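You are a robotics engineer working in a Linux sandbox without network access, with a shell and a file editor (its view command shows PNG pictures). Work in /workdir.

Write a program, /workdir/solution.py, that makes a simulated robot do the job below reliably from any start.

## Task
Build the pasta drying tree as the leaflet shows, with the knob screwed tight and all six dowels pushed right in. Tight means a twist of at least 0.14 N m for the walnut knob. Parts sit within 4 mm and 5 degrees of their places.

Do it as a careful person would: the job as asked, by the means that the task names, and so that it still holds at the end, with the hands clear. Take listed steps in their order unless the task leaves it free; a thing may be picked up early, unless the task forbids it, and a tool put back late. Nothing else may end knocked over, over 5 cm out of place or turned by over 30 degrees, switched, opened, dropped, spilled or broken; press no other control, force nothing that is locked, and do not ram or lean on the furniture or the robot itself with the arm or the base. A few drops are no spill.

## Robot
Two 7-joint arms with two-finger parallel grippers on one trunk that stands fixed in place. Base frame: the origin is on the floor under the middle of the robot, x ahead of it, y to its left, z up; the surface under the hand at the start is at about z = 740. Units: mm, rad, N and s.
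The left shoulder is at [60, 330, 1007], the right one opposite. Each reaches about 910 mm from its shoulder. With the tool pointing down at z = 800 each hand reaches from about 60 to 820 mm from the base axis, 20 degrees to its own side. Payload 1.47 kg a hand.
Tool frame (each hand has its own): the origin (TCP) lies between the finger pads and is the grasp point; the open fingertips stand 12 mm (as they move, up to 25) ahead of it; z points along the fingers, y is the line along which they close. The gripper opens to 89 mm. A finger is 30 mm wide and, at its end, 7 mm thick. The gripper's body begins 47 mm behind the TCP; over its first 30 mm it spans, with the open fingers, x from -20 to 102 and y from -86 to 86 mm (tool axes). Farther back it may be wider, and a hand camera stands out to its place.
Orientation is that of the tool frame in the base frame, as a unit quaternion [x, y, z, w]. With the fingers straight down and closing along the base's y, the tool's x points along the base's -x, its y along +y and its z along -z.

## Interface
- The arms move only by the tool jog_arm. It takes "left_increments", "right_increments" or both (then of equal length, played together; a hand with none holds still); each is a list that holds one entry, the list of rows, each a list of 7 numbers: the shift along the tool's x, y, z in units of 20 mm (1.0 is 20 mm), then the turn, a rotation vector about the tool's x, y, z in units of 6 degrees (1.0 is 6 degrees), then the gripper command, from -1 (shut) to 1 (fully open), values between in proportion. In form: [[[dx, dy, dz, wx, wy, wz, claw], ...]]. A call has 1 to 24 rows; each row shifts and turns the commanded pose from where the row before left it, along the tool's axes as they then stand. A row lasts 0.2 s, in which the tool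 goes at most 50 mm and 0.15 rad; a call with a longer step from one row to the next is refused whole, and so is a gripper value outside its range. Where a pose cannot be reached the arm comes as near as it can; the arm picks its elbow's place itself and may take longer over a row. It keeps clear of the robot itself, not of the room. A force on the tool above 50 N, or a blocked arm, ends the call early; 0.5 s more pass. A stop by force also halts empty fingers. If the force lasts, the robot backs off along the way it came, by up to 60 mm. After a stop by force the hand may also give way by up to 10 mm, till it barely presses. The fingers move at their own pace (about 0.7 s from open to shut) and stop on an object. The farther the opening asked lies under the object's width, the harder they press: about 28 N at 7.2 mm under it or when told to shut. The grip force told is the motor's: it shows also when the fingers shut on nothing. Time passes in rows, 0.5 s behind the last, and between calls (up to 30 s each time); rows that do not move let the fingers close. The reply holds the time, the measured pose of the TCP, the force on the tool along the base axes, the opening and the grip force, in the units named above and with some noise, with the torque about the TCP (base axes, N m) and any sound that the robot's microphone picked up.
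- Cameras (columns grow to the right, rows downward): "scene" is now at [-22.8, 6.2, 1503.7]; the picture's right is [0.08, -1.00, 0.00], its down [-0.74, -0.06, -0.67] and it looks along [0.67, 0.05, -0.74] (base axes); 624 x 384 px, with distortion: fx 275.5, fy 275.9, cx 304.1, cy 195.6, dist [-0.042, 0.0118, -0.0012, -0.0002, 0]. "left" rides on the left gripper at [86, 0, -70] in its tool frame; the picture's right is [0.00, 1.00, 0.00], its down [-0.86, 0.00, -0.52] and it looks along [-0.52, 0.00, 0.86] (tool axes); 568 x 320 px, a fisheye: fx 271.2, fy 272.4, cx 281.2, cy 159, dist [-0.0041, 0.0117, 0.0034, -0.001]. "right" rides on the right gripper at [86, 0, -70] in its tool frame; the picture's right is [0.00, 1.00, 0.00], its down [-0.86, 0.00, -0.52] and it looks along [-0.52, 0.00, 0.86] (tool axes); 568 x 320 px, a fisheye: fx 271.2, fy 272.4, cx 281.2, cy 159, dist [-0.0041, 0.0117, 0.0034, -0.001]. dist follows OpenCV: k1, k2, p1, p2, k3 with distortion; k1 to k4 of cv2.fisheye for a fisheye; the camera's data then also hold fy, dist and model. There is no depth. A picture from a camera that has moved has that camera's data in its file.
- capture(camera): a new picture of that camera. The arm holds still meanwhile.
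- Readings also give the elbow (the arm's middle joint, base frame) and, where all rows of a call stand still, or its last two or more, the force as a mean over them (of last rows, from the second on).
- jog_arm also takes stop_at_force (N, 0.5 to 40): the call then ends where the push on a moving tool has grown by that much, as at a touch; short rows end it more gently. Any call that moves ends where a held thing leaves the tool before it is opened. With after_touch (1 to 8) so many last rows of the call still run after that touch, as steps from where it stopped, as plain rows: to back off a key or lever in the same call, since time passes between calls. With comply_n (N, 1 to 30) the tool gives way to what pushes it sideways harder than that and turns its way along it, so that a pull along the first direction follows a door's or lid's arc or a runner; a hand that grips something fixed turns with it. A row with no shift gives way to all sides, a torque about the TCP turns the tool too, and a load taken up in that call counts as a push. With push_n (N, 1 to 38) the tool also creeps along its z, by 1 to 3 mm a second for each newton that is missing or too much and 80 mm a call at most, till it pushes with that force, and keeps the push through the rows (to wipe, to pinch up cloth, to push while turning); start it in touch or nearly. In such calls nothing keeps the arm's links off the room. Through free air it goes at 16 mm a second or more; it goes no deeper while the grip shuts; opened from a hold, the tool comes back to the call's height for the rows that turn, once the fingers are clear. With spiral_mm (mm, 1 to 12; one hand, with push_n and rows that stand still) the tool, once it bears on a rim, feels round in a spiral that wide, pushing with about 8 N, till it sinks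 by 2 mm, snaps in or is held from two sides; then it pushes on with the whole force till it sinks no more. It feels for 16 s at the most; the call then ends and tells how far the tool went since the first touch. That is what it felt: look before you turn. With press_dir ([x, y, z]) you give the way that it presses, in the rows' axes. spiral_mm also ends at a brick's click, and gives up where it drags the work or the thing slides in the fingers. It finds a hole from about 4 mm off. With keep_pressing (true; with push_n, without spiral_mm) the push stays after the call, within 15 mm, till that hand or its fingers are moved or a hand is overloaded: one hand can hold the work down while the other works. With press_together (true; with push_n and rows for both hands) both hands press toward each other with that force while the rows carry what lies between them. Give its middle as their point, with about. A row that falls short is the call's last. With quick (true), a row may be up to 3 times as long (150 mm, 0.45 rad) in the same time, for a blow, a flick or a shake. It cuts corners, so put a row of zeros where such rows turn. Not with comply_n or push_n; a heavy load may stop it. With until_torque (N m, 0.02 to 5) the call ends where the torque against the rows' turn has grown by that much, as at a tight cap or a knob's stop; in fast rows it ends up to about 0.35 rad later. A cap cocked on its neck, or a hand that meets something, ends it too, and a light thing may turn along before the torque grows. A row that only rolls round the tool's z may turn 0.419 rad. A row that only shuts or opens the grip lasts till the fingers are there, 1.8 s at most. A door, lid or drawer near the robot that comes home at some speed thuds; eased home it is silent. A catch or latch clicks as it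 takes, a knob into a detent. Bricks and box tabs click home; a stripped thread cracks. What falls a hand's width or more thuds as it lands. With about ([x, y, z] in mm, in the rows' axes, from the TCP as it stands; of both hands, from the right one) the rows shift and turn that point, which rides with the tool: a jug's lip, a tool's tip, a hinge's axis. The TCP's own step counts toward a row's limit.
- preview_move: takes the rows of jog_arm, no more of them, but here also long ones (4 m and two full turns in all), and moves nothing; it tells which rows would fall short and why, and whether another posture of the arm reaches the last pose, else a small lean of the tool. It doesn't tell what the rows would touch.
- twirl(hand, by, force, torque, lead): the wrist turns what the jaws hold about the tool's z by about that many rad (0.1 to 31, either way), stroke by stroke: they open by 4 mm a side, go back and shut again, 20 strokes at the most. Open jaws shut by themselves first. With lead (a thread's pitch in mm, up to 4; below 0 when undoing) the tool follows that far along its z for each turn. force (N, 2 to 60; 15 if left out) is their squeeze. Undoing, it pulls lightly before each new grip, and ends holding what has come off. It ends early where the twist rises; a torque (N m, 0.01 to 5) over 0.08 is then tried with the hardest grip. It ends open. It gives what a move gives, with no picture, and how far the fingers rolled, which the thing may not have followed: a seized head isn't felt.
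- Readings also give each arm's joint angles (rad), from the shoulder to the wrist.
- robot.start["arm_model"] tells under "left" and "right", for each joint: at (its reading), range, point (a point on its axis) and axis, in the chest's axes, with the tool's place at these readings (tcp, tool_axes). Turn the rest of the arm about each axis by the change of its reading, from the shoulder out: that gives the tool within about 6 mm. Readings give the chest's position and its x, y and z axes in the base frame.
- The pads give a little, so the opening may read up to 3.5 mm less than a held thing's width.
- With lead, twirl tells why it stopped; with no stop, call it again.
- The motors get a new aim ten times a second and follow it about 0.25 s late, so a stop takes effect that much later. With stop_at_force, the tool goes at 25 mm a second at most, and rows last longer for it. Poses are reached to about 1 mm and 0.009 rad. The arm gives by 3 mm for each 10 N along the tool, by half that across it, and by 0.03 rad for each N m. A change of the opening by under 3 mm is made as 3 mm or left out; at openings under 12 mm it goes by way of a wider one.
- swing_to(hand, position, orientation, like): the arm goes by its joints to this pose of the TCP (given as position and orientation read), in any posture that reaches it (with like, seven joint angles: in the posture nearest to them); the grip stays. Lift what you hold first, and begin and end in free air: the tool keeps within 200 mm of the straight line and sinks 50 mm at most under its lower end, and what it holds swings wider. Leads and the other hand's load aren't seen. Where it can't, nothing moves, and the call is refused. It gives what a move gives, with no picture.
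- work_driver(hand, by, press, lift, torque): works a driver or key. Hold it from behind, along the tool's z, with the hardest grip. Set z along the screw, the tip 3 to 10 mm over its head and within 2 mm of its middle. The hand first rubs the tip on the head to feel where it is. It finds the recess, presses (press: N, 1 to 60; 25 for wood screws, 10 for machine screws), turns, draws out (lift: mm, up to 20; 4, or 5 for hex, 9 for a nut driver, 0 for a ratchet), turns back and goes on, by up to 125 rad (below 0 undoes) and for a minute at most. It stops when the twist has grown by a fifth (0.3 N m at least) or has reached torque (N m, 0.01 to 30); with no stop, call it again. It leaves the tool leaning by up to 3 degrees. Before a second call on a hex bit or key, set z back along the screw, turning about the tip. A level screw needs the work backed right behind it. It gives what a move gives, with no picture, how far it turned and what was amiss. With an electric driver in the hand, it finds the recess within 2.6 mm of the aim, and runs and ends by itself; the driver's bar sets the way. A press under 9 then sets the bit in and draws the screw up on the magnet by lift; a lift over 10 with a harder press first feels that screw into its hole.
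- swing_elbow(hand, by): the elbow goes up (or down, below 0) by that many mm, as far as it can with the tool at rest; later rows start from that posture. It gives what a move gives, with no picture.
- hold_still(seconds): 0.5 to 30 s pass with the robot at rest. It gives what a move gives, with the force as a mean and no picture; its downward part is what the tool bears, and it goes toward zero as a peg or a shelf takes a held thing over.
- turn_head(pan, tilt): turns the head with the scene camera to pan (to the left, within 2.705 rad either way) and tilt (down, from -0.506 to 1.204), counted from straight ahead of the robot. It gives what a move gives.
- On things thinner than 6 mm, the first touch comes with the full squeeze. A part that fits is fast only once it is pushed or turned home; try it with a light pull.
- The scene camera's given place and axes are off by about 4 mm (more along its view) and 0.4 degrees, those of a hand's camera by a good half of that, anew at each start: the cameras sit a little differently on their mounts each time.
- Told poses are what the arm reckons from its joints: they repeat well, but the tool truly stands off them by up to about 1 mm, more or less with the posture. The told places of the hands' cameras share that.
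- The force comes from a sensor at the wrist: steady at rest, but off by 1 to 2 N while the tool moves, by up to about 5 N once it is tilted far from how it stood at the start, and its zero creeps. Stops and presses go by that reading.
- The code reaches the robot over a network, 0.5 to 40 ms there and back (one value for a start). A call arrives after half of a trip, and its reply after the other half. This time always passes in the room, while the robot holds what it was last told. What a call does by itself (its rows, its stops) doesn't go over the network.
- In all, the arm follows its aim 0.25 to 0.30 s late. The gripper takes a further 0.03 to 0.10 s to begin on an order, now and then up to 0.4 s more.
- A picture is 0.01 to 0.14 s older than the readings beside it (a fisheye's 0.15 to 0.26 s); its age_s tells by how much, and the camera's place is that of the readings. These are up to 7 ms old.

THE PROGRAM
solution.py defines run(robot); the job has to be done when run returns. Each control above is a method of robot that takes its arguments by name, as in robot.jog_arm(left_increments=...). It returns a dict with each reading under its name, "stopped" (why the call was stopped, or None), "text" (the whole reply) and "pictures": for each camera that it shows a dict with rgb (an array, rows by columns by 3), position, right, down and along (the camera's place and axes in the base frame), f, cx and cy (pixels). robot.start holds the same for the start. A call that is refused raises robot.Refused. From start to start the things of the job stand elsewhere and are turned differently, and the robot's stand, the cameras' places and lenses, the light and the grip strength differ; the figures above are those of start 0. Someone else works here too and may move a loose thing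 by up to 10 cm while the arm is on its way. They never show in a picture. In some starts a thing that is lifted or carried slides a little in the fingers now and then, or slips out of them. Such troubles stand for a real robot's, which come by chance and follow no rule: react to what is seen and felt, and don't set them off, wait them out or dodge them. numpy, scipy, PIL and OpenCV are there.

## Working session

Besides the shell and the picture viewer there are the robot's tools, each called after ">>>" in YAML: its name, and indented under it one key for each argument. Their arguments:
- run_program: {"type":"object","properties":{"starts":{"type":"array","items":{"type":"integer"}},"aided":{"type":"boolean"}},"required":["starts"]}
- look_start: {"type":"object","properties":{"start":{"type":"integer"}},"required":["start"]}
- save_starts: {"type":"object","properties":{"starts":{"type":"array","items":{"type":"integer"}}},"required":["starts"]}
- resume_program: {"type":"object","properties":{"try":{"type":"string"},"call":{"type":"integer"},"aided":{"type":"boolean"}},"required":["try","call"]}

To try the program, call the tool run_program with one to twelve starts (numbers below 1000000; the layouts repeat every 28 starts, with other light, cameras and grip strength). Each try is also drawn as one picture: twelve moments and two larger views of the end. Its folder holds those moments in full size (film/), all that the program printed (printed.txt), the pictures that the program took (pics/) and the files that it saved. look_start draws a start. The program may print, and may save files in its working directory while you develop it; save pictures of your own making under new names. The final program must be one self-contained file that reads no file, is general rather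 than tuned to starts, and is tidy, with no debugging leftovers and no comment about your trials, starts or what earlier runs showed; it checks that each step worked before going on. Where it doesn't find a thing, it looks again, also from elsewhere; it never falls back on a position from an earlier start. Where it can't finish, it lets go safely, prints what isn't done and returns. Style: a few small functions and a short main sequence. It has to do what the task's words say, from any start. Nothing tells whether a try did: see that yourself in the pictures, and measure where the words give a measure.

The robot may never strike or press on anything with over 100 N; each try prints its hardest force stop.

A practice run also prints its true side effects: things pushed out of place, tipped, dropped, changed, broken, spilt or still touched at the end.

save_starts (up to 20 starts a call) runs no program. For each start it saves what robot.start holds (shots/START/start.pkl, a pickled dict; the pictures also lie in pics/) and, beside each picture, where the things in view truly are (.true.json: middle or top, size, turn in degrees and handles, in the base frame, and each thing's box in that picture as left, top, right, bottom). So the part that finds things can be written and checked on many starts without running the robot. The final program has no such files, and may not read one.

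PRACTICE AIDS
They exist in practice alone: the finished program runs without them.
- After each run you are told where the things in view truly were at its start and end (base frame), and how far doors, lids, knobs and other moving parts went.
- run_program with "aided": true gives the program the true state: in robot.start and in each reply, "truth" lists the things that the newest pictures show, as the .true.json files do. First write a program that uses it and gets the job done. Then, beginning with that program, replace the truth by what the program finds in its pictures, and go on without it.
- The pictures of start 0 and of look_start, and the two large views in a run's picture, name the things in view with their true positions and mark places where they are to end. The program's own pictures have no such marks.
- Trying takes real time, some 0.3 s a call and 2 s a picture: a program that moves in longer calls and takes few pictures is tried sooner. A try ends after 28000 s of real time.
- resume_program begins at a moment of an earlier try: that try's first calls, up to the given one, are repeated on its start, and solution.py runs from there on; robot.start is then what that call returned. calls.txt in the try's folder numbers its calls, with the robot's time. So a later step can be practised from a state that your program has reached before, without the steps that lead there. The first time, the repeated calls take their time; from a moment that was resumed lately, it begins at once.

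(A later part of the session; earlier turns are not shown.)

```bash
cd /workdir && grep -v "swing_to\|truth" runs/009_start2/log.txt | cut -c1-260; grep -n "truth" runs/009_start2/log.txt | tail -2 | cut -c1-300
```

```text
6 t8 hold_still l travel<park<survey  [ 329.8  619.8 1079.8] F [-0.1  0.2  0.1] M [-0.02, -0.02, -0.01] w 88.7  
11 t16 hold_still r travel<park<survey  [ 330.9 -619.1 1080.1] F [-0.3  0.1 -0.5] M [-0.05, -0.07, 0.01] w 88.7  
12 t17 turn_head r survey {'pan': 0, 'tilt': 0.85} [ 330.9 -619.2 1080.2] F [-0.4  0.1 -0.6] M [-0.04, -0.09, 0.01] w 88.7  
16 t25 hold_still r travel<pick_up<push_on  [ 584.2 -398.7  868.4] F [-0.1  0.3  0.4] M [-0.05, -0.03, 0.01] w 88.7  
17    FIT 0 post find<pick_up<push_on share 1.00 mid [ 610.4 -445.9  753.1] moved [12.9 -8.4  0.1] [0.  0.  0.2]
19 t28 hold_still r travel<pick_up<push_on  [ 596.7 -405.1  867.8] F [-0.5  0.4  0.3] M [-0.06, -0.06, -0.01] w 88.7  
20    FIT 1 post find<pick_up<push_on share 1.00 mid [ 610.1 -445.6  753.2] moved [-0.4  0.3  0.1] [ 0.  0. -0.]
21 t29 jog_arm r grip<pick_up<push_on  [ 596.8 -405.   867.8] F [-0.1  0.4  0.4] M [-0.06, -0.02, 0.0] w 50.0  right joints allow a turn about the tool's z of: [2.269, -4.712]
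22 t30 hold_still r grip<pick_up<push_on  [ 596.8 -405.   867.8] F [-0.2  0.3  0.2] M [-0.06, -0.03, 0.0] w 50.0  
23 t32 jog_arm r go<pick_up<push_on  [ 594.2 -396.6  809.6] F [-0.3  0.5  0.2] M [-0.09, -0.06, 0.0] w 50.0  right joints allow a turn about the tool's z of: [2.443, -4.712]
24 t34 jog_arm r go<pick_up<push_on {'stop_at_force': 7} [ 592.5 -390.9  767.7] F [-0.5  0.4  0.3] M [-0.08, -0.08, -0.02] w 50.0  right joints allow a turn about the tool's z of: [2.443, -4.712]
25 t36 jog_arm r go<pick_up<push_on {'stop_at_force': 7} [ 591.5 -391.2  767.7] F [-0.4  0.2  0.2] M [-0.04, -0.08, -0.02] w 50.0  right joints allow a turn about the tool's z of: [2.443, -4.712]
26 t37 jog_arm r go<pick_up<push_on {'stop_at_force': 7} [ 592.3 -389.9  767.6] F [-0.5  0.2  0.2] M [-0.03, -0.07, -0.02] w 50.0  right joints allow a turn about the tool's z of: [2.443, -4.712]
27    FIT 2 post find<pick_up<push_on share 0.99 mid [ 610.6 -446.9  753.1] moved [ 0.5 -1.3 -0.1] [-0. -0. -0.]
28 t38 jog_arm r grip<pick_up<push_on  [ 592.5 -390.3  768.7] F [-0.5 -0.7  2. ] M [-0.06, -0.05, -0.02] w 30.0  right joints allow a turn about the tool's z of: [2.443, -4.712]
29 t39 hold_still r grip<pick_up<push_on  [ 592.5 -390.2  768.7] F [ 0.  -1.1  2.5] M [-0.02, -0.02, -0.02] w 30.0  
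30 t42 jog_arm r go<pick_up<push_on  [ 591.9 -389.7  838.5] F [-0.2  0.3 -1.3] M [0.01, -0.01, 0.0] w 30.0  right joints allow a turn about the tool's z of: [2.269, -4.712]
31    FIT 3 post check_load<pick_up<push_on share 0.98 mid [ 610.3 -445.7  822.8] moved [-0.5 -0.5  0.1] [0.2 0.2 0.1]
34 t47 hold_still r travel<hold_over<push_on  [498.4   7.4 971.2] F [ 0.4  0.2 -2.9] M [-0.19, -0.09, -0.07] w 30.0  
35    FIT 4 post check_load<hold_over<push_on share 0.99 mid [ 506.3   -6.1 1028.1] moved [-2.  -0.   0.6] [-0.  0. -0.]
35    FIT 5 foot find<hold_over<push_on share 0.79 mid [628.9 -57.6 772. ] moved [8.9 4.9 0. ] [ 0.  -0.  -4.4]
35    FIT 6 foot find<hold_over<push_on share 0.80 mid [628.9 -57.6 772. ] moved [-3.6 -5.1  0. ] [-0.  -0.  -6.1]
35    FIT 7 foot find<hold_over<push_on share 0.89 mid [628.8 -57.7 772. ] moved [-3.7 -5.2  0. ] [ 0.  -0.  11.9]
35    FIT 8 foot find<hold_over<push_on share 0.88 mid [628.8 -57.7 772. ] moved [-3.7 -5.2  0. ] [ 0. -0. -4.]
35    FIT 9 foot find<hold_over<push_on share 0.10 mid [ 904.9 -410.1  772. ] moved [ 32.4 -15.1   0. ] [ 0.  -0.  -0.2]
35    FIT 10 foot find<hold_over<push_on share 0.09 mid [ 904.5 -410.   772. ] moved [ 32. -15.   0.] [ 0.  -0.  -0.2]
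35    FIT 11 foot find<hold_over<push_on share 0.10 mid [ 904.8 -410.3  772. ] moved [ 32.3 -15.3   0. ] [ 0.  -0.   0.4]
38 t52 hold_still r travel<hold_over<push_on  [488.4 -61.9 973.3] F [-0.2  0.6 -2.7] M [-0.1, -0.18, -0.07] w 30.0  
39    FIT 12 post check_load<hold_over<push_on share 0.94 mid [ 502.4  -69.1 1029.8] moved [-0.3 -0.   0.2] [-0.  0.  0.]
39    FIT 13 foot find<hold_over<push_on share 0.88 mid [629.2 -56.8 772. ] moved [0.4 0.9 0. ] [ 0.  -0.   0.6]
40 t54 jog_arm r go<hold_over<push_on  [614.7 -50.4 931. ] F [-0.3  0.6 -2.5] M [-0.09, -0.16, -0.06] w 30.0  right joints allow a turn about the tool's z of: [0.698, -5.411]
41    FIT 14 post check_load<hold_over<push_on share 0.90 mid [628.8 -58.  987.3] moved [-0.1  0.   0.1] [ 0.  0. -0.]
42 t56 jog_arm r go<hold_over<push_on  [616.1 -49.2 909.5] F [-0.4  0.3 -2.8] M [-0.11, -0.19, -0.02] w 30.0  right joints allow a turn about the tool's z of: [0.524, -5.411]
43 t58 jog_arm r go<hold_over<push_on  [615.1 -49.  909.5] F [-0.4  0.5 -3.1] M [-0.13, -0.23, -0.05] w 30.0  right joints allow a turn about the tool's z of: [0.524, -5.411]
44 t59 jog_arm r go<hold_over<push_on  [615.1 -50.  909.9] F [ 0.   0.4 -2.8] M [-0.1, -0.17, -0.06] w 30.0  right joints allow a turn about the tool's z of: [0.524, -5.411]
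45 t64 jog_arm r press<push_on {'push_n': 20, 'press_dir': [-0.97, 0.01, 0.26], 'spiral_mm': 4} [614.2 -49.1 864.6] F [-0.6  0.4 -0.6] M [-0.07, -0.12, -0.04] w 30.0 STOP stopped in row 10 (right hand): it sank and bears again, or is held from two sides; the c
46 t65 hold_still r push_on  [614.  -49.1 864.6] F [-0.2  0.4 -1. ] M [-0.09, -0.14, -0.06] w 30.0  
46 ## SEAT post [ 0.2  0.5 -0.9] [0.2 0.6 0.2]
47 t66 jog_arm r grip<let_go<push_on  [614.  -49.  864.6] F [ 0.   0.5 -1.1] M [-0.09, -0.15, -0.05] w 51.7  right joints allow a turn about the tool's z of: [0.524, -5.411]
48 t67 hold_still r grip<let_go<push_on  [614.  -49.1 864.6] F [-0.1  0.4 -1.1] M [-0.09, -0.15, -0.04] w 51.7  
49 t69 jog_arm r go<let_go<push_on  [562.9 -22.3 921.6] F [ 0.3  0.6 -1.4] M [-0.11, -0.17, -0.1] w 51.7  right joints allow a turn about the tool's z of: [0.524, -5.411]
50 t70 jog_arm r grip<slide_tree  [562.9 -22.4 921.6] F [ 0.3  0.5 -1.3] M [-0.09, -0.17, -0.08] w 59.7  right joints allow a turn about the tool's z of: [0.524, -5.411]
51 t71 hold_still r grip<slide_tree  [562.9 -22.4 921.6] F [ 0.2  0.6 -1.5] M [-0.12, -0.19, -0.1] w 59.7  
54 t75 hold_still r travel<slide_tree  [589.4   5.7 857.8] F [ 0.  -0.1 -2.1] M [-0.24, -0.17, -0.01] w 59.7  
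55 t79 jog_arm r go<slide_tree {'stop_at_force': 7} [625.  -50.2 837.1] F [ 0.2  0.  -1.5] M [-0.18, -0.12, -0.02] w 59.7  right joints allow a turn about the tool's z of: [0.873, -5.411]
56 t80 jog_arm r go<slide_tree {'stop_at_force': 7} [625.  -50.3 836. ] F [ 0.3 -0.1 -1.4] M [-0.17, -0.1, -0.02] w 59.7  right joints allow a turn about the tool's z of: [0.873, -5.236]
57 t82 jog_arm r go<slide_tree {'stop_at_force': 7} [624.9 -50.3 837. ] F [ 0.1 -0.1 -1.4] M [-0.16, -0.11, 0.0] w 59.7  right joints allow a turn about the tool's z of: [0.873, -5.236]
58 t83 jog_arm r grip<slide_tree  [624.2 -50.6 837. ] F [-2.4 -1.8 -0.5] M [-0.21, -0.04, -0.02] w 26.0  right joints allow a turn about the tool's z of: [0.873, -5.236]
59 t84 hold_still r grip<slide_tree  [624.2 -50.6 837. ] F [-2.3 -1.6 -0.4] M [-0.21, -0.04, -0.04] w 26.0  
60 t88 jog_arm r go<slide_tree  [ 561.9 -136.5  837.7] F [ 7.4  7.4 -0.9] M [-0.15, -0.21, 0.03] w 25.6  right joints allow a turn about the tool's z of: [0.698, -5.585]
61 t89 jog_arm r grip<slide_tree  [ 561.9 -136.4  837.5] F [ 0.5 -0.3 -1.5] M [-0.2, -0.04, -0.07] w 59.7  right joints allow a turn about the tool's z of: [0.698, -5.585]
62 t90 hold_still r grip<slide_tree  [ 561.9 -136.4  837.5] F [ 0.7 -0.2 -1.5] M [-0.2, -0.02, -0.08] w 59.7  
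63 t92 jog_arm r go<slide_tree  [544.9 -77.6 858.2] F [ 0.9 -0.4 -1.8] M [-0.22, -0.02, -0.1] w 59.7  right joints allow a turn about the tool's z of: [1.571, -5.585]
64 t94 jog_arm r grip<pick_up<push_on  [544.9 -77.6 858.2] F [ 0.9 -0.5 -1.8] M [-0.22, -0.01, -0.11] w 88.7  right joints allow a turn about the tool's z of: [1.571, -5.585]
65 t95 hold_still r grip<pick_up<push_on  [544.9 -77.6 858.2] F [ 0.9 -0.4 -1.6] M [-0.2, -0.01, -0.12] w 88.7  
69 t101 hold_still r travel<pick_up<push_on  [ 713.6 -322.4  855.6] F [-0.7  0.1 -0.6] M [-0.05, -0.14, 0.02] w 88.7  
70    FIT 15 hub find<pick_up<push_on share 0.33 mid [ 760.3 -340.1  758.1] moved [12.8  2.4  0.1] [-0.  -0.  16.6]
70    FIT 16 hub find<pick_up<push_on share 0.99 mid [ 761.  -340.   757.8] moved [-4.  -2.5 -0.2] [ 0.   0.  19.6]
70    FIT 17 hub find<pick_up<push_on share 0.99 mid [ 761.  -340.   757.8] moved [-4.  -2.5 -0.2] [ 0.   0.  -0.3]
70    FIT 18 hub find<pick_up<push_on share 1.00 mid [ 761.  -340.   757.8] moved [-4.  -2.5 -0.2] [  0.    0.  -20.3]
70    FIT 19 hub find<pick_up<push_on share 0.07 mid [ 722.8 -211.1  758. ] moved [-9.7 -3.6  0. ] [-0.   0.  -1.7]
70    FIT 20 hub find<pick_up<push_on share 0.00 mid [ 732.5 -207.5  758. ] moved [0. 0. 0.] [ 0.  0. -0.]
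70    FIT 21 hub find<pick_up<push_on share 0.00 mid [ 732.5 -207.5  758. ] moved [0. 0. 0.] [0. 0. 0.]
73 t106 hold_still r travel<pick_up<push_on  [ 735.9 -335.4  864.5] F [-0.4  0.1 -0.3] M [-0.01, -0.08, 0.0] w 88.7  
74    FIT 22 hub find<pick_up<push_on share 1.00 mid [ 761.2 -339.8  757.6] moved [ 0.1  0.2 -0.2] [-0.  -0.  -0.2]
75 t107 jog_arm r grip<pick_up<push_on  [ 735.9 -335.4  864.5] F [-0.5  0.  -0.2] M [0.0, -0.09, 0.0] w 88.7  right joints allow a turn about the tool's z of: [3.491, -3.84]
76 t108 hold_still r grip<pick_up<push_on  [ 735.9 -335.4  864.5] F [-0.5  0.  -0.4] M [0.0, -0.09, 0.01] w 88.7  
77 t110 jog_arm r go<pick_up<push_on  [ 751.5 -337.8  807.1] F [-0.5  0.  -0.3] M [0.0, -0.09, 0.0] w 88.7  right joints allow a turn about the tool's z of: [3.491, -4.014]
78 t112 jog_arm r go<pick_up<push_on {'stop_at_force': 7} [ 760.6 -340.4  767.8] F [-0.7  0.2 -0.4] M [-0.04, -0.12, -0.01] w 88.7  right joints allow a turn about the tool's z of: [3.491, -4.014]
79 t114 jog_arm r go<pick_up<push_on {'stop_at_force': 7} [ 761.6 -339.4  767.9] F [-0.6  0.3 -0.3] M [-0.06, -0.11, -0.02] w 88.7  right joints allow a turn about the tool's z of: [3.491, -4.014]
80 t115 jog_arm r go<pick_up<push_on {'stop_at_force': 7} [ 760.5 -339.2  767.9] F [-0.5 -0.1 -0.3] M [0.0, -0.09, 0.01] w 88.7  right joints allow a turn about the tool's z of: [3.491, -4.014]
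81    FIT 23 hub find<pick_up<push_on share 0.65 mid [ 760.2 -339.6  757.6] moved [-0.9  0.2  0. ] [0.  0.  0.2]
81    FIT 24 hub find<pick_up<push_on share 0.67 mid [ 760.3 -339.7  757.9] moved [ 0.3  0.3 -0.1] [ 0.   0.  19.7]
81    FIT 25 hub find<pick_up<push_on share 0.66 mid [ 760.3 -339.7  757.9] moved [ 0.3  0.3 -0.1] [ 0.   0.  -0.3]
81    FIT 26 hub find<pick_up<push_on share 0.65 mid [ 760.3 -339.7  757.9] moved [ 0.3  0.3 -0.1] [  0.    0.  -20.3]
81    FIT 27 hub find<pick_up<push_on share 0.00 mid [ 777.5 -560.   758. ] moved [0. 0. 0.] [0. 0. 0.]
81    FIT 28 hub find<pick_up<push_on share 0.00 mid [ 777.5 -560.   758. ] moved [0. 0. 0.] [ 0.  0. -0.]
81    FIT 29 hub find<pick_up<push_on share 0.00 mid [ 777.5 -560.   758. ] moved [0. 0. 0.] [0. 0. 0.]
82 t117 jog_arm r grip<pick_up<push_on  [ 760.6 -339.6  767.9] F [-0.3  0.1 -0.1] M [-0.04, -0.06, 0.0] w 80.0  right joints allow a turn about the tool's z of: [3.491, -4.014]
83 t118 hold_still r grip<pick_up<push_on  [ 760.6 -339.5  767.9] F [ 0.1  0.  -0.1] M [0.02, -0.05, -0.03] w 80.0  
84 t120 jog_arm r go<pick_up<push_on  [ 760.4 -340.1  837.4] F [-0.6  0.3 -1.7] M [-0.04, -0.12, -0.03] w 80.0  right joints allow a turn about the tool's z of: [3.316, -3.84]
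85    FIT 30 hub check_load<pick_up<push_on share 0.73 mid [ 760.2 -340.1  827.7] moved [ 0.3 -0.2 -0.2] [ 0.2 -0.1  0. ]
88 t124 hold_still r travel<hold_over<push_on  [ 504.3 -200.4 1189.6] F [-0.6  0.5 -1.1] M [-0.07, -0.1, -0.05] w 80.0  
89    FIT 31 hub check_load<hold_over<push_on share 0.84 mid [ 504.4 -200.5 1180.1] moved [ 0.2  0.  -0.2] [-0.1 -0.1 -0.2]
89    FIT 32 post measure_tree<hold_over<push_on share 0.06 mid [ 552.2 -152.   922. ] moved [-7.9 -0.2  0. ] [ 0.  -0.   2.5]
89 ## Traceback (most recent call last):
  File "solution.py", line 954, in run
    try: _run(_Robot(robot))
         ~~~~^^^^^^^^^^^^^^^
  File "solution.py", line 905, in run
    push_on(bench, "hub")
    ~~~~~~~^^^^^^^^^^^^^^
  File "solution.py", line 857, in push_on
    seat = hold_over(hand, name)
  File "solution.py", line 840, in hold_over
    measure_tree(bench, below, [view])
    ~~~~~~~~~~~~^^^^^^^^^^^^^^^^^^^^^^
  File "solution.py", line 819, in measure_tree
    raise Trouble(f"the {name} is not where it was")
<run_path>.Trouble: the post is not where it was

116:85    truth right foot [563, -137, 772] -106/0; post [563, -137, 922] -46/0; hub [760, -340, 828] 20/0; dowel [499, 172, 757] 11/90; dowel [538, 180, 757] 11/90; dowel [577, 187, 757] 11/90; dowel [618, 195, 757] -169/90; dowel [656, 202, 757] 11/90; dowel [695, 209, 757] 11/90; knob [748, -191,
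121:89    truth right foot [563, -137, 772] -106/0; post [563, -137, 922] -46/0; hub [504, -200, 1180] 72/0; dowel [499, 172, 757] 11/90; dowel [538, 180, 757] 11/90; dowel [577, 187, 757] 11/90; dowel [618, 195, 757] -169/90; dowel [656, 202, 757] 11/90; dowel [695, 209, 757] 11/90; knob [748, -191
```

View /workdir/runs/009_start2/film.png

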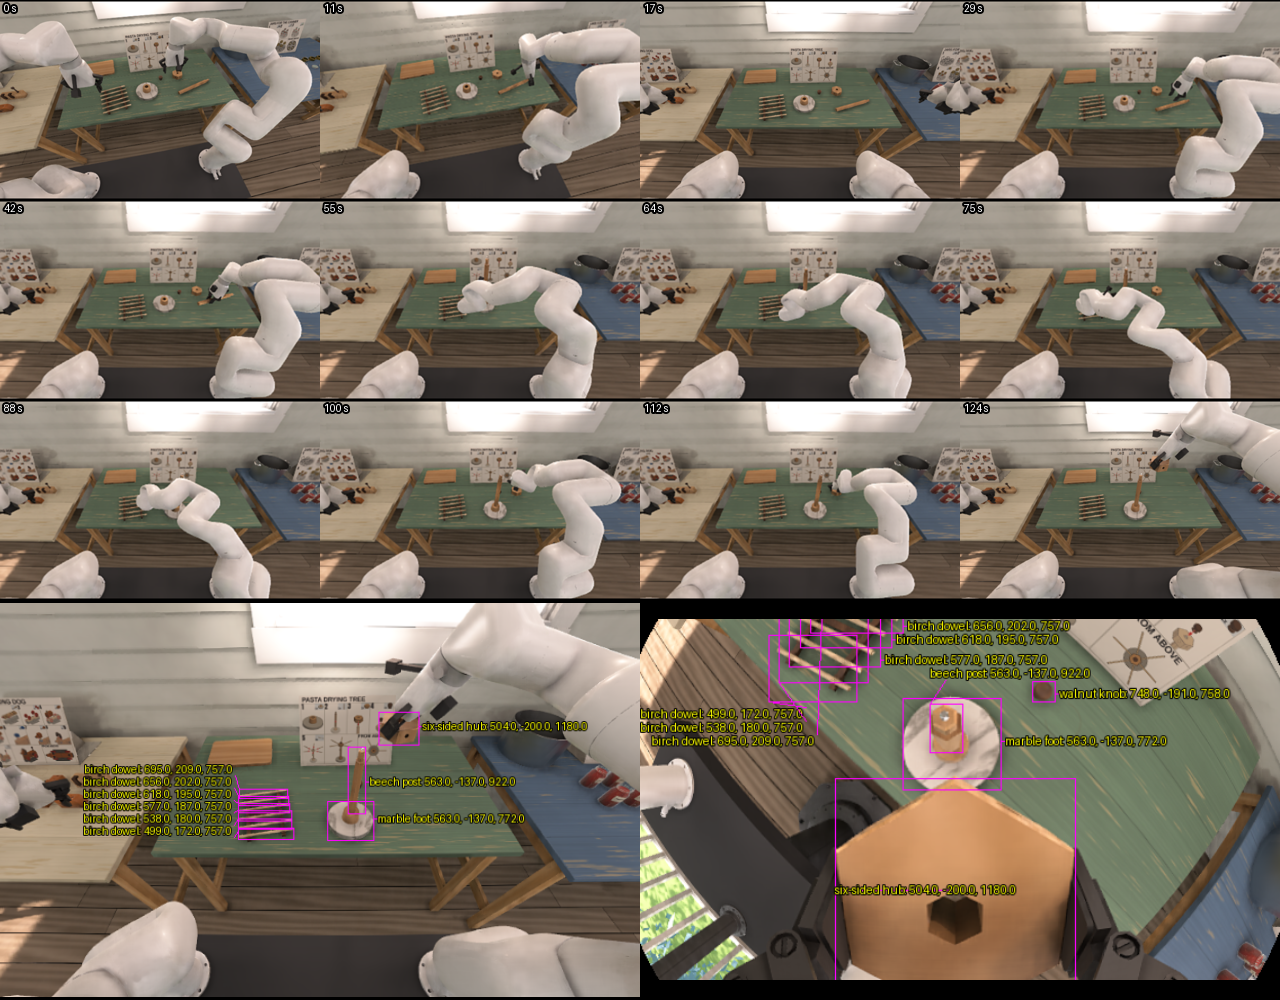

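```bash
cd /workdir && ls && wc -l src/*.py && cat src/10_base.py src/20_vision.py
```

```text
__pycache__
dev
mk.sh
pics
runs
shots
solution.py
src
start0
  129 src/10_base.py
  250 src/20_vision.py
  232 src/30_motion.py
   95 src/40_bench.py
  100 src/50_handling.py
  100 src/60_steps.py
  906 total
"""Builds the pasta drying tree: post into foot, hub, knob, then six dowels.

Poses are 4 x 4 matrices in the base frame; lengths are in mm, angles in degrees unless they are
joint angles. A part's own z is its axis, and its own x is the normal of one of its flats.
"""
from itertools import product

import cv2
import numpy as np
from scipy.spatial.transform import Rotation

X, Y, Z = np.eye(3)
TABLE = 740.0
FOOT_RADIUS, SOCKET_TOP, SOCKET_DEPTH = 85.0, 64.0, 40.0
POST_SHOULDER, POST_TENON, POST_LENGTH = 270.0, 304.0, 316.0
HUB_FLAT, HUB_HEIGHT, KNOB_HEIGHT = 40.0, 36.0, 36.0
HOLE_HEIGHT, HOLE_SLOPE, HOLE_DEPTH = 21.0, 10.0, 24.0
DOWEL_LENGTH, DOWEL_RADIUS, REST_HEIGHT = 200.0, 5.0, 17.0
LENGTHS = {"foot": SOCKET_TOP, "post": POST_LENGTH, "hub": HUB_HEIGHT, "knob": KNOB_HEIGHT,
           "dowel": DOWEL_LENGTH, "rest": REST_HEIGHT}
OPEN = 89.0


class Trouble(Exception):
    """A step did not work out."""


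# ---------------------------------------------------------------- geometry

def unit(v):
    return np.asarray(v, float) / np.linalg.norm(v)


def pose(at=(0, 0, 0), turn=(0, 0, 0)):
    """A pose from a place and a rotation vector in degrees."""
    T = np.eye(4)
    T[:3, :3], T[:3, 3] = Rotation.from_rotvec(turn, degrees=True).as_matrix(), at
    return T


def frame(at, z, x):
    """The pose at a place with this z axis and its x axis as near to x as may be."""
    z = unit(z)
    y = unit(np.cross(z, x))
    T = pose(at)
    T[:3, :3] = np.column_stack([np.cross(y, z), y, z])
    return T


def inv(T):
    return np.linalg.inv(T)


def carry(T, points):
    return np.asarray(points, float) @ T[:3, :3].T + T[:3, 3]


def moved(T, by):
    """The pose shifted along the base axes."""
    return pose(by) @ T


def turn_of(T):
    return Rotation.from_matrix(T[:3, :3]).as_rotvec(degrees=True)


def heading(v):
    return np.degrees(np.arctan2(v[1], v[0]))


def level(angle):
    return np.array([np.cos(np.radians(angle)), np.sin(np.radians(angle)), 0])


def wrap(angle, period=360):
    return (angle + period / 2) % period - period / 2


def apart(a, b):
    """Distance over the table between two places."""
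    return np.hypot(a[0] - b[0], a[1] - b[1])


def leaning(at, towards, tilt):
    """Tool pose with the fingers tilted from straight down to a heading, the camera on top."""
    return pose(at, towards * Z) @ pose(turn=180 * X) @ pose(turn=tilt * Y)


# ---------------------------------------------------------------- shapes of the parts

def ring(sides, radius, z=0.0):
    """Corners of a regular polygon whose flats lie at this radius."""
    a = (np.arange(sides) + 0.5) * 2 * np.pi / sides
    return np.column_stack([np.cos(a), np.sin(a), 0 * a]) * radius / np.cos(np.pi / sides) + z * Z


def solid(sides, *profile):
    return np.vstack([ring(sides, radius, z) for radius, z in profile])


def hole_mouth(face):
    """Pose of a dowel hole in the hub's frame; its z points out along the dowel."""
    return pose(turn=60 * face * Z) @ pose((HUB_FLAT, 0, HOLE_HEIGHT), (90 - HOLE_SLOPE) * Y)


# Each part: convex solids, the colour channel that sets it off, and rims of dark holes.
SHAPES = {
    "foot": ([solid(240, (83, 0), (84.7, 3), (84.7, 20), (84, 22.6), (82.5, 24.8), (79.5, 26))], "blue", [ring(6, 13.1, SOCKET_TOP)]),
    "post": ([solid(6, (11, 0), (13, 2), (13, POST_SHOULDER)),
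              solid(6, (9, POST_SHOULDER), (9, POST_TENON - 2), (7, POST_TENON))], "warm", []),
    "hub": ([solid(6, (HUB_FLAT, 0), (HUB_FLAT, HUB_HEIGHT))], "warm",
            [ring(6, 9.1, HUB_HEIGHT)]
            + [carry(hole_mouth(k) @ pose(turn=HOLE_SLOPE * Y), ring(16, 5.0)) for k in range(6)]),
    "knob": ([solid(32, (13, 0), (13, 5)),
              solid(32, (11, 10), (15.5, 15), (17, 21), (16.5, 27), (13, 33), (6, 36))], "warm", []),
    "dowel": ([solid(24, (3.5, 0), (5, 1.5), (5, DOWEL_LENGTH - 1.5), (3.5, DOWEL_LENGTH))],
              "blue", []),
}


def kind_of(name):
    return name.split()[0]


def fingertip(width):
    """How far the fingertips stand ahead of the TCP at an opening."""
    return np.interp(width, (0, 15, 30, 45, 60, 75, OPEN), (23.3, 23.5, 23, 21.5, 19, 15.3, 10.3))


# ---------------------------------------------------------------- seeing

HAND_CAMERA = frame((86, 0, -70), (-0.517, 0, 0.856), Y)
CHANNELS = {"light": (0.33, 0.34, 0.33), "blue": (0, 0.2, 0.8), "warm": (2.2, -2, -0.2)}


class View:
    """A picture together with the pose of the camera that took it."""

    def __init__(self, picture, camera=None):
        self.lens = picture
        self.rgb = cv2.GaussianBlur(picture["rgb"].astype(np.float32), (0, 0), 0.6)
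        self.camera = camera if camera is not None else frame(
            picture["position"], picture["along"], picture["right"])
        self.clear = np.zeros(self.rgb.shape[:2], np.uint8)
        self.clear[3:-3, 3:-3] = 1

    def project(self, points):
        x, y, z = np.moveaxis(carry(inv(self.camera), points), -1, 0)
        k = self.lens["dist"]
        if self.lens["model"] == "fisheye":
            r = np.hypot(x, y) + 1e-9
            a = np.minimum(np.arctan2(r, z), 1.6)
            scale = a * np.polyval([k[3], k[2], k[1], k[0], 1], a * a) / r
            u, v = x * scale, y * scale
        else:
            x, y = x / np.maximum(z, 1), y / np.maximum(z, 1)
            r2 = np.minimum(x * x + y * y, 3)
            scale = np.polyval([k[4], k[1], k[0], 1], r2)
            u = x * scale + 2 * k[2] * x * y + k[3] * (r2 + 2 * x * x)
            v = y * scale + 2 * k[3] * x * y + k[2] * (r2 + 2 * y * y)
        return np.stack([u * self.lens["f"] + self.lens["cx"],
                         v * self.lens["fy"] + self.lens["cy"]], -1)

    def hide(self, corners):
        """Marks the pixels behind a convex body as hidden."""
        hull = cv2.convexHull(self.project(corners).round().astype(np.int32))
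        cv2.fillConvexPoly(self.clear, hull, 0)
        cv2.polylines(self.clear, [hull], True, 0, 5)

    def edges(self, points, along, bright, channel, reach):
        """Looks across model edges for a step in colour, up to reach pixels off.

        Gives where each was found, its normal, and which are in view and which were found."""
        at = self.project(points)
        t = self.project(points + 0.1 * along) - at
        t /= np.linalg.norm(t, axis=1, keepdims=True) + 1e-12
        n = t[:, ::-1] * (1, -1)
        n *= np.sign(((self.project(points + 0.1 * bright) - at) * n).sum(1, keepdims=True))
        s = np.arange(-reach - 1, reach + 1.01, 0.25)
        line = at[:, None] + s[:, None] * n[:, None]
        colours = sum(sample(self.rgb, line + k * t[:, None]) for k in (-1, 0, 1)) / 3
        steps, s = colours[:, 6:] - colours[:, :-6], s[3:-3]
        if channel == "any":
            rise = np.linalg.norm(steps, axis=2)
        else:
            rise = steps @ np.array(CHANNELS[channel])
        i = np.clip((rise * (1 - 0.5 * (s / reach) ** 2)).argmax(1), 2, len(s) - 3)
        a, b, c = (rise[np.arange(len(i)), i + k] for k in (-2, 0, 2))
        off = s[i] + 0.25 * np.clip((a - c) / np.minimum(a - 2 * b + c, -1e-6), -2, 2)
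        found = at + off[:, None] * n
        in_view = sample(self.clear, at[None], cv2.INTER_NEAREST)[0] > 0
        in_view &= sample(self.clear, found[None], cv2.INTER_NEAREST)[0] > 0
        return found, n, in_view, in_view & (b > 6) & (np.abs(off) < reach - 0.3)


def sample(image, pixels, how=cv2.INTER_CUBIC):
    pixels = np.clip(pixels, -100, 2000).astype(np.float32)
    return cv2.remap(image, pixels[..., 0], pixels[..., 1], how)


def along_edges(corners, inside, spacing):
    """Points spread round a closed outline, with its direction and the way to its inside."""
    sides = np.roll(corners, -1, 0) - corners
    lengths = np.linalg.norm(sides, axis=1)
    ends = np.cumsum(lengths)
    s = np.arange(spacing / 2, ends[-1], spacing)
    i = np.searchsorted(ends, s)
    points = corners[i] + sides[i] * (1 - (ends[i] - s) / lengths[i])[:, None]
    return points, sides[i] / lengths[i, None], (inside - points) / 10


def outline(name, eye):
    """The edges of a part as seen from an eye given in the part's frame."""
    solids, channel, rims = SHAPES[name]
    centre = np.vstack(solids).mean(0)
    spacing = np.clip(np.linalg.norm(centre - eye) / 90, 1.5, 4)
    axis = np.clip(eye[2], solids[0][:, 2].min(), solids[-1][:, 2].max()) * Z
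    sight = inv(frame(eye, axis - eye, (0.31, 0.42, 0.85)))

    def flat(points):
        p = carry(sight, points)
        return (1000 * p[:, :2] / np.maximum(p[:, 2:], 1e-3)).astype(np.float32)

    hulls = [cv2.convexHull(flat(s), returnPoints=False)[:, 0] for s in solids]
    for corners, hull in zip(solids, hulls):
        edge = along_edges(corners[hull], corners.mean(0), spacing)
        free = np.ones(len(edge[0]), bool)
        for other, cover in zip(solids, hulls):
            if other is not corners:
                cover = flat(other[cover])
                free &= [cv2.pointPolygonTest(cover, (float(u), float(v)), True) < -2
                         for u, v in flat(edge[0])]
        if free.any():
            yield [part[free] for part in edge], channel
    for rim in rims:
        facing = unit(np.cross(rim[1] - rim[0], rim[2] - rim[1])) @ unit(eye - rim[0])
        if facing > 0.3:
            points, along, inward = along_edges(rim, rim.mean(0), spacing * 0.6)
            yield (points, along, -inward), "light"


def fit(edges_from, T, views, about, leeway, reaches):
    """Moves a model from the pose T until its edges lie on those in the views.

    leeway is how far it may shift and turn along the axes of the pose about; reaches are the search
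    widths in pixels, round by round. Gives the pose and the share of its visible edges that were
    met, counted along its worst axis."""
    x, leeway, rest = np.zeros(6), np.array(leeway, float), inv(about) @ T
    model = lambda x: about @ pose(x[:3], x[3:]) @ rest
    for reach in reaches:
        now, seen, good = model(x), [], []
        for view in views:
            for (points, along, bright), channel in edges_from(carry(inv(now), view.camera[:3, 3])):
                found, normal, visible, sharp = view.edges(
                    carry(now, points), along @ now[:3, :3].T, bright @ now[:3, :3].T, channel, reach)
                seen.append((view, points[visible], found[visible], normal[visible]))
                good.extend(sharp[visible])
        if sum(good) < 12:
            return T, 0.0

        def misses(now):
            return np.concatenate([((view.project(carry(now, points)) - found) * normal).sum(1)
                                   for view, points, found, normal in seen])

        miss = misses(now)
        slope = np.column_stack([(misses(model(x + d)) - miss) / 0.01 for d in 0.01 * np.eye(6)])
        step = np.zeros(6)
        for spread in max(reach, 3) * np.array([1, 0.5, 0.3, 0.2, 0.2, 0.2]):
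            weight = np.array(good) / (1 + ((miss + slope @ step) / spread) ** 2) ** 2 / (1 + spread ** 2)
            step = -np.linalg.solve(slope.T * weight @ slope + np.diag(leeway ** -2),
                                    slope.T * weight @ miss + x / leeway ** 2)
        x = x + step
    miss = misses(model(x))
    pulls = np.column_stack([misses(model(x) @ pose(0.1 * d)) - miss for d in np.eye(3)]) ** 2
    return model(x), ((np.array(good) & (np.abs(miss) < 1)) @ pulls / (pulls.sum(0) + 1e-4)).min()


def fit_part(name, T, views, about, leeway, reaches=(12, 8, 5, 3, 2, 2)):
    return fit(lambda eye: outline(kind_of(name), eye), T, views, about, leeway, reaches)


def finger_edges(width):
    """The outline of the open finger pads as the hand's own camera sees it."""
    tip, y = fingertip(width), width / 2
    lines = [((15.5, y + 2.7, tip), (15.5, y + 5.2, tip), Z, 6),
             ((15.5, y + 7, tip - 1.5), (15.5, y + 7, tip - 13), Y, 8),
             ((12, y - 1.04, tip - 0.5), (-12, y - 0.76, tip - 0.5), -Y, 12),
             ((-15, y, tip - 4), (-15, y, tip - 30), -Y, 12)]
    rows = [np.array([p, unit(np.subtract(b, a)), out]) * (1, side, 1)
            for side in (1, -1) for a, b, out, n in lines for p in np.linspace(a, b, n)]
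    return [(np.swapaxes(rows, 0, 1), "light")]


def band(a, low, high):
    return (a >= low) & (a <= high)


def bar(u, v, length, low, high):
    return (np.abs(u) < length / 2) & band(np.abs(v), low, high)


# For each thing: the height of its map, its size, its possible headings and its patches of colour.
PATTERNS = {
    "foot": (26, 110, [0], lambda u, v: {"pale": band(np.hypot(u, v), 58, 78), "beech": np.hypot(u, v) < 28,
                                         "not pale": band(np.hypot(u, v), 92, 104)}),
    "hub": (22, 76, [0], lambda u, v: {"beech": band(np.hypot(u, v), 16, 36),
                                       "paint": band(np.hypot(u, v), 58, 72)}),
    "knob": (20, 40, [0], lambda u, v: {"walnut": np.hypot(u, v) < 13, "paint": band(np.hypot(u, v), 27, 38)}),
    "post": (15, 170, range(0, 180, 3), lambda u, v: {
        "beech": bar(u, v, 300, 0, 9), "paint": bar(u, v, 340, 22, 34)}),
    "dowel": (10, 120, range(0, 180, 2), lambda u, v: {
        "pale": bar(u, v, 200, 0, 3), "not pale": bar(u, v, 240, 0, 14) & ~bar(u, v, 210, 0, 9)}),
    "rest": (17, 170, range(0, 180, 2), lambda u, v: {
        "pale": bar(u, v, 200, 0, 110) & (np.abs(v % 40 - 20) < 3),
        "not pale": bar(u, v, 240, 0, 125) & ((np.abs(v % 40 - 20) > 12) | (np.abs(u) > 105))}),
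    "leaflet": (0, 230, range(-30, 31, 2), lambda u, v: {
        "pale": bar(v, u - 20, 410, 0, 20), "paint": bar(v, u + 15, 410, 0, 15)}),
}


class Plan:
    """A view redrawn as a map of one level over the table, sorted into kinds of surface."""

    CELL = 2.5
    GRID = np.stack(np.meshgrid(np.arange(250, 1100, CELL), np.arange(-760, 760, CELL), [TABLE],
                                indexing="ij"), -1)[:, :, 0]

    def __init__(self, view, height):
        pixels = view.project(self.GRID + height * Z)
        rgb = np.log(np.maximum(sample(view.rgb, pixels, cv2.INTER_LINEAR), 4))
        self.seen = (sample(view.clear, pixels, cv2.INTER_NEAREST) > 0) & (rgb.max(2) > np.log(12))
        tint = rgb[..., ::2] - rgb[..., 1:2]
        middle = tint[self.seen & band(self.GRID[..., 0], 450, 850) & (np.abs(self.GRID[..., 1]) < 600)]
        if len(middle) < 500:
            raise Trouble("the table is not in view")
        green = np.median(middle[middle[:, 0] <= np.percentile(middle[:, 0], 30)], 0)
        red, blue = np.moveaxis(tint - green, 2, 0)
        bare = (self.seen & (np.abs(red) < 0.1) & (np.abs(blue) < 0.12)).astype(np.float32)
        nearby = lambda a: cv2.blur(a, (71, 71))
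        usual = np.median(rgb[bare > 0, 1])
        light = rgb[..., 1] - (nearby(bare * rgb[..., 1]) + 0.01 * usual) / (nearby(bare) + 0.01)
        pale = (light + blue > 0.15) & (red > 0.06)
        self.kinds = {
            "paint": (bare > 0) | ((red < 0.28) & (blue < -0.03) & (np.abs(light - 0.1) < 0.25)),
            "beech": (red - blue > 0.55) & (red > 0.25) & (light > -0.45),
            "walnut": (red > 0.3) & (light < -0.25),
            "pale": pale, "not pale": ~pale}

    def table_top(self):
        """The outline of the table."""
        paint = cv2.morphologyEx((self.kinds["paint"] & self.seen).astype(np.uint8), cv2.MORPH_OPEN, np.ones((5, 5)))
        _, labels, sizes, _ = cv2.connectedComponentsWithStats(paint)
        return cv2.convexHull(self.GRID[labels == 1 + sizes[1:, -1].argmax(), :2].astype(np.float32))

    def share(self, kind, patch):
        """For each cell, the share of a patch round it that shows this kind of surface."""
        shown = np.where(self.seen, self.kinds[kind], 0.4).astype(np.float32)
        return cv2.filter2D(shown, -1, (patch / patch.sum()).astype(np.float32), borderType=cv2.BORDER_CONSTANT)


def sightings(kind, view, count=1):
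    """The best matches of a thing's pattern in a view, as score, place and heading."""
    height, size, headings, patches = PATTERNS[kind]
    plan = Plan(view, height)
    half = size // plan.CELL
    x, y = np.mgrid[-half:half + 1, -half:half + 1] * plan.CELL
    best, turned = np.zeros((2, *plan.seen.shape))
    for angle in headings:
        c, s, _ = level(angle)
        score = np.prod([plan.share(*patch) for patch in patches(c * x + s * y, c * y - s * x).items()], 0)
        turned[score > best] = angle
        best = np.maximum(best, score)
    found = []
    for _ in range(count):
        cell = np.unravel_index(best.argmax(), best.shape)
        found.append((best[cell], plan.GRID[cell], turned[cell]))
        u, v, _ = np.moveaxis(carry(inv(pose(plan.GRID[cell], turned[cell] * Z)), plan.GRID), -1, 0)
        best[bar(u, v, 2 * size, 0, size if len(headings) == 1 else 15)] = 0
    return found
```

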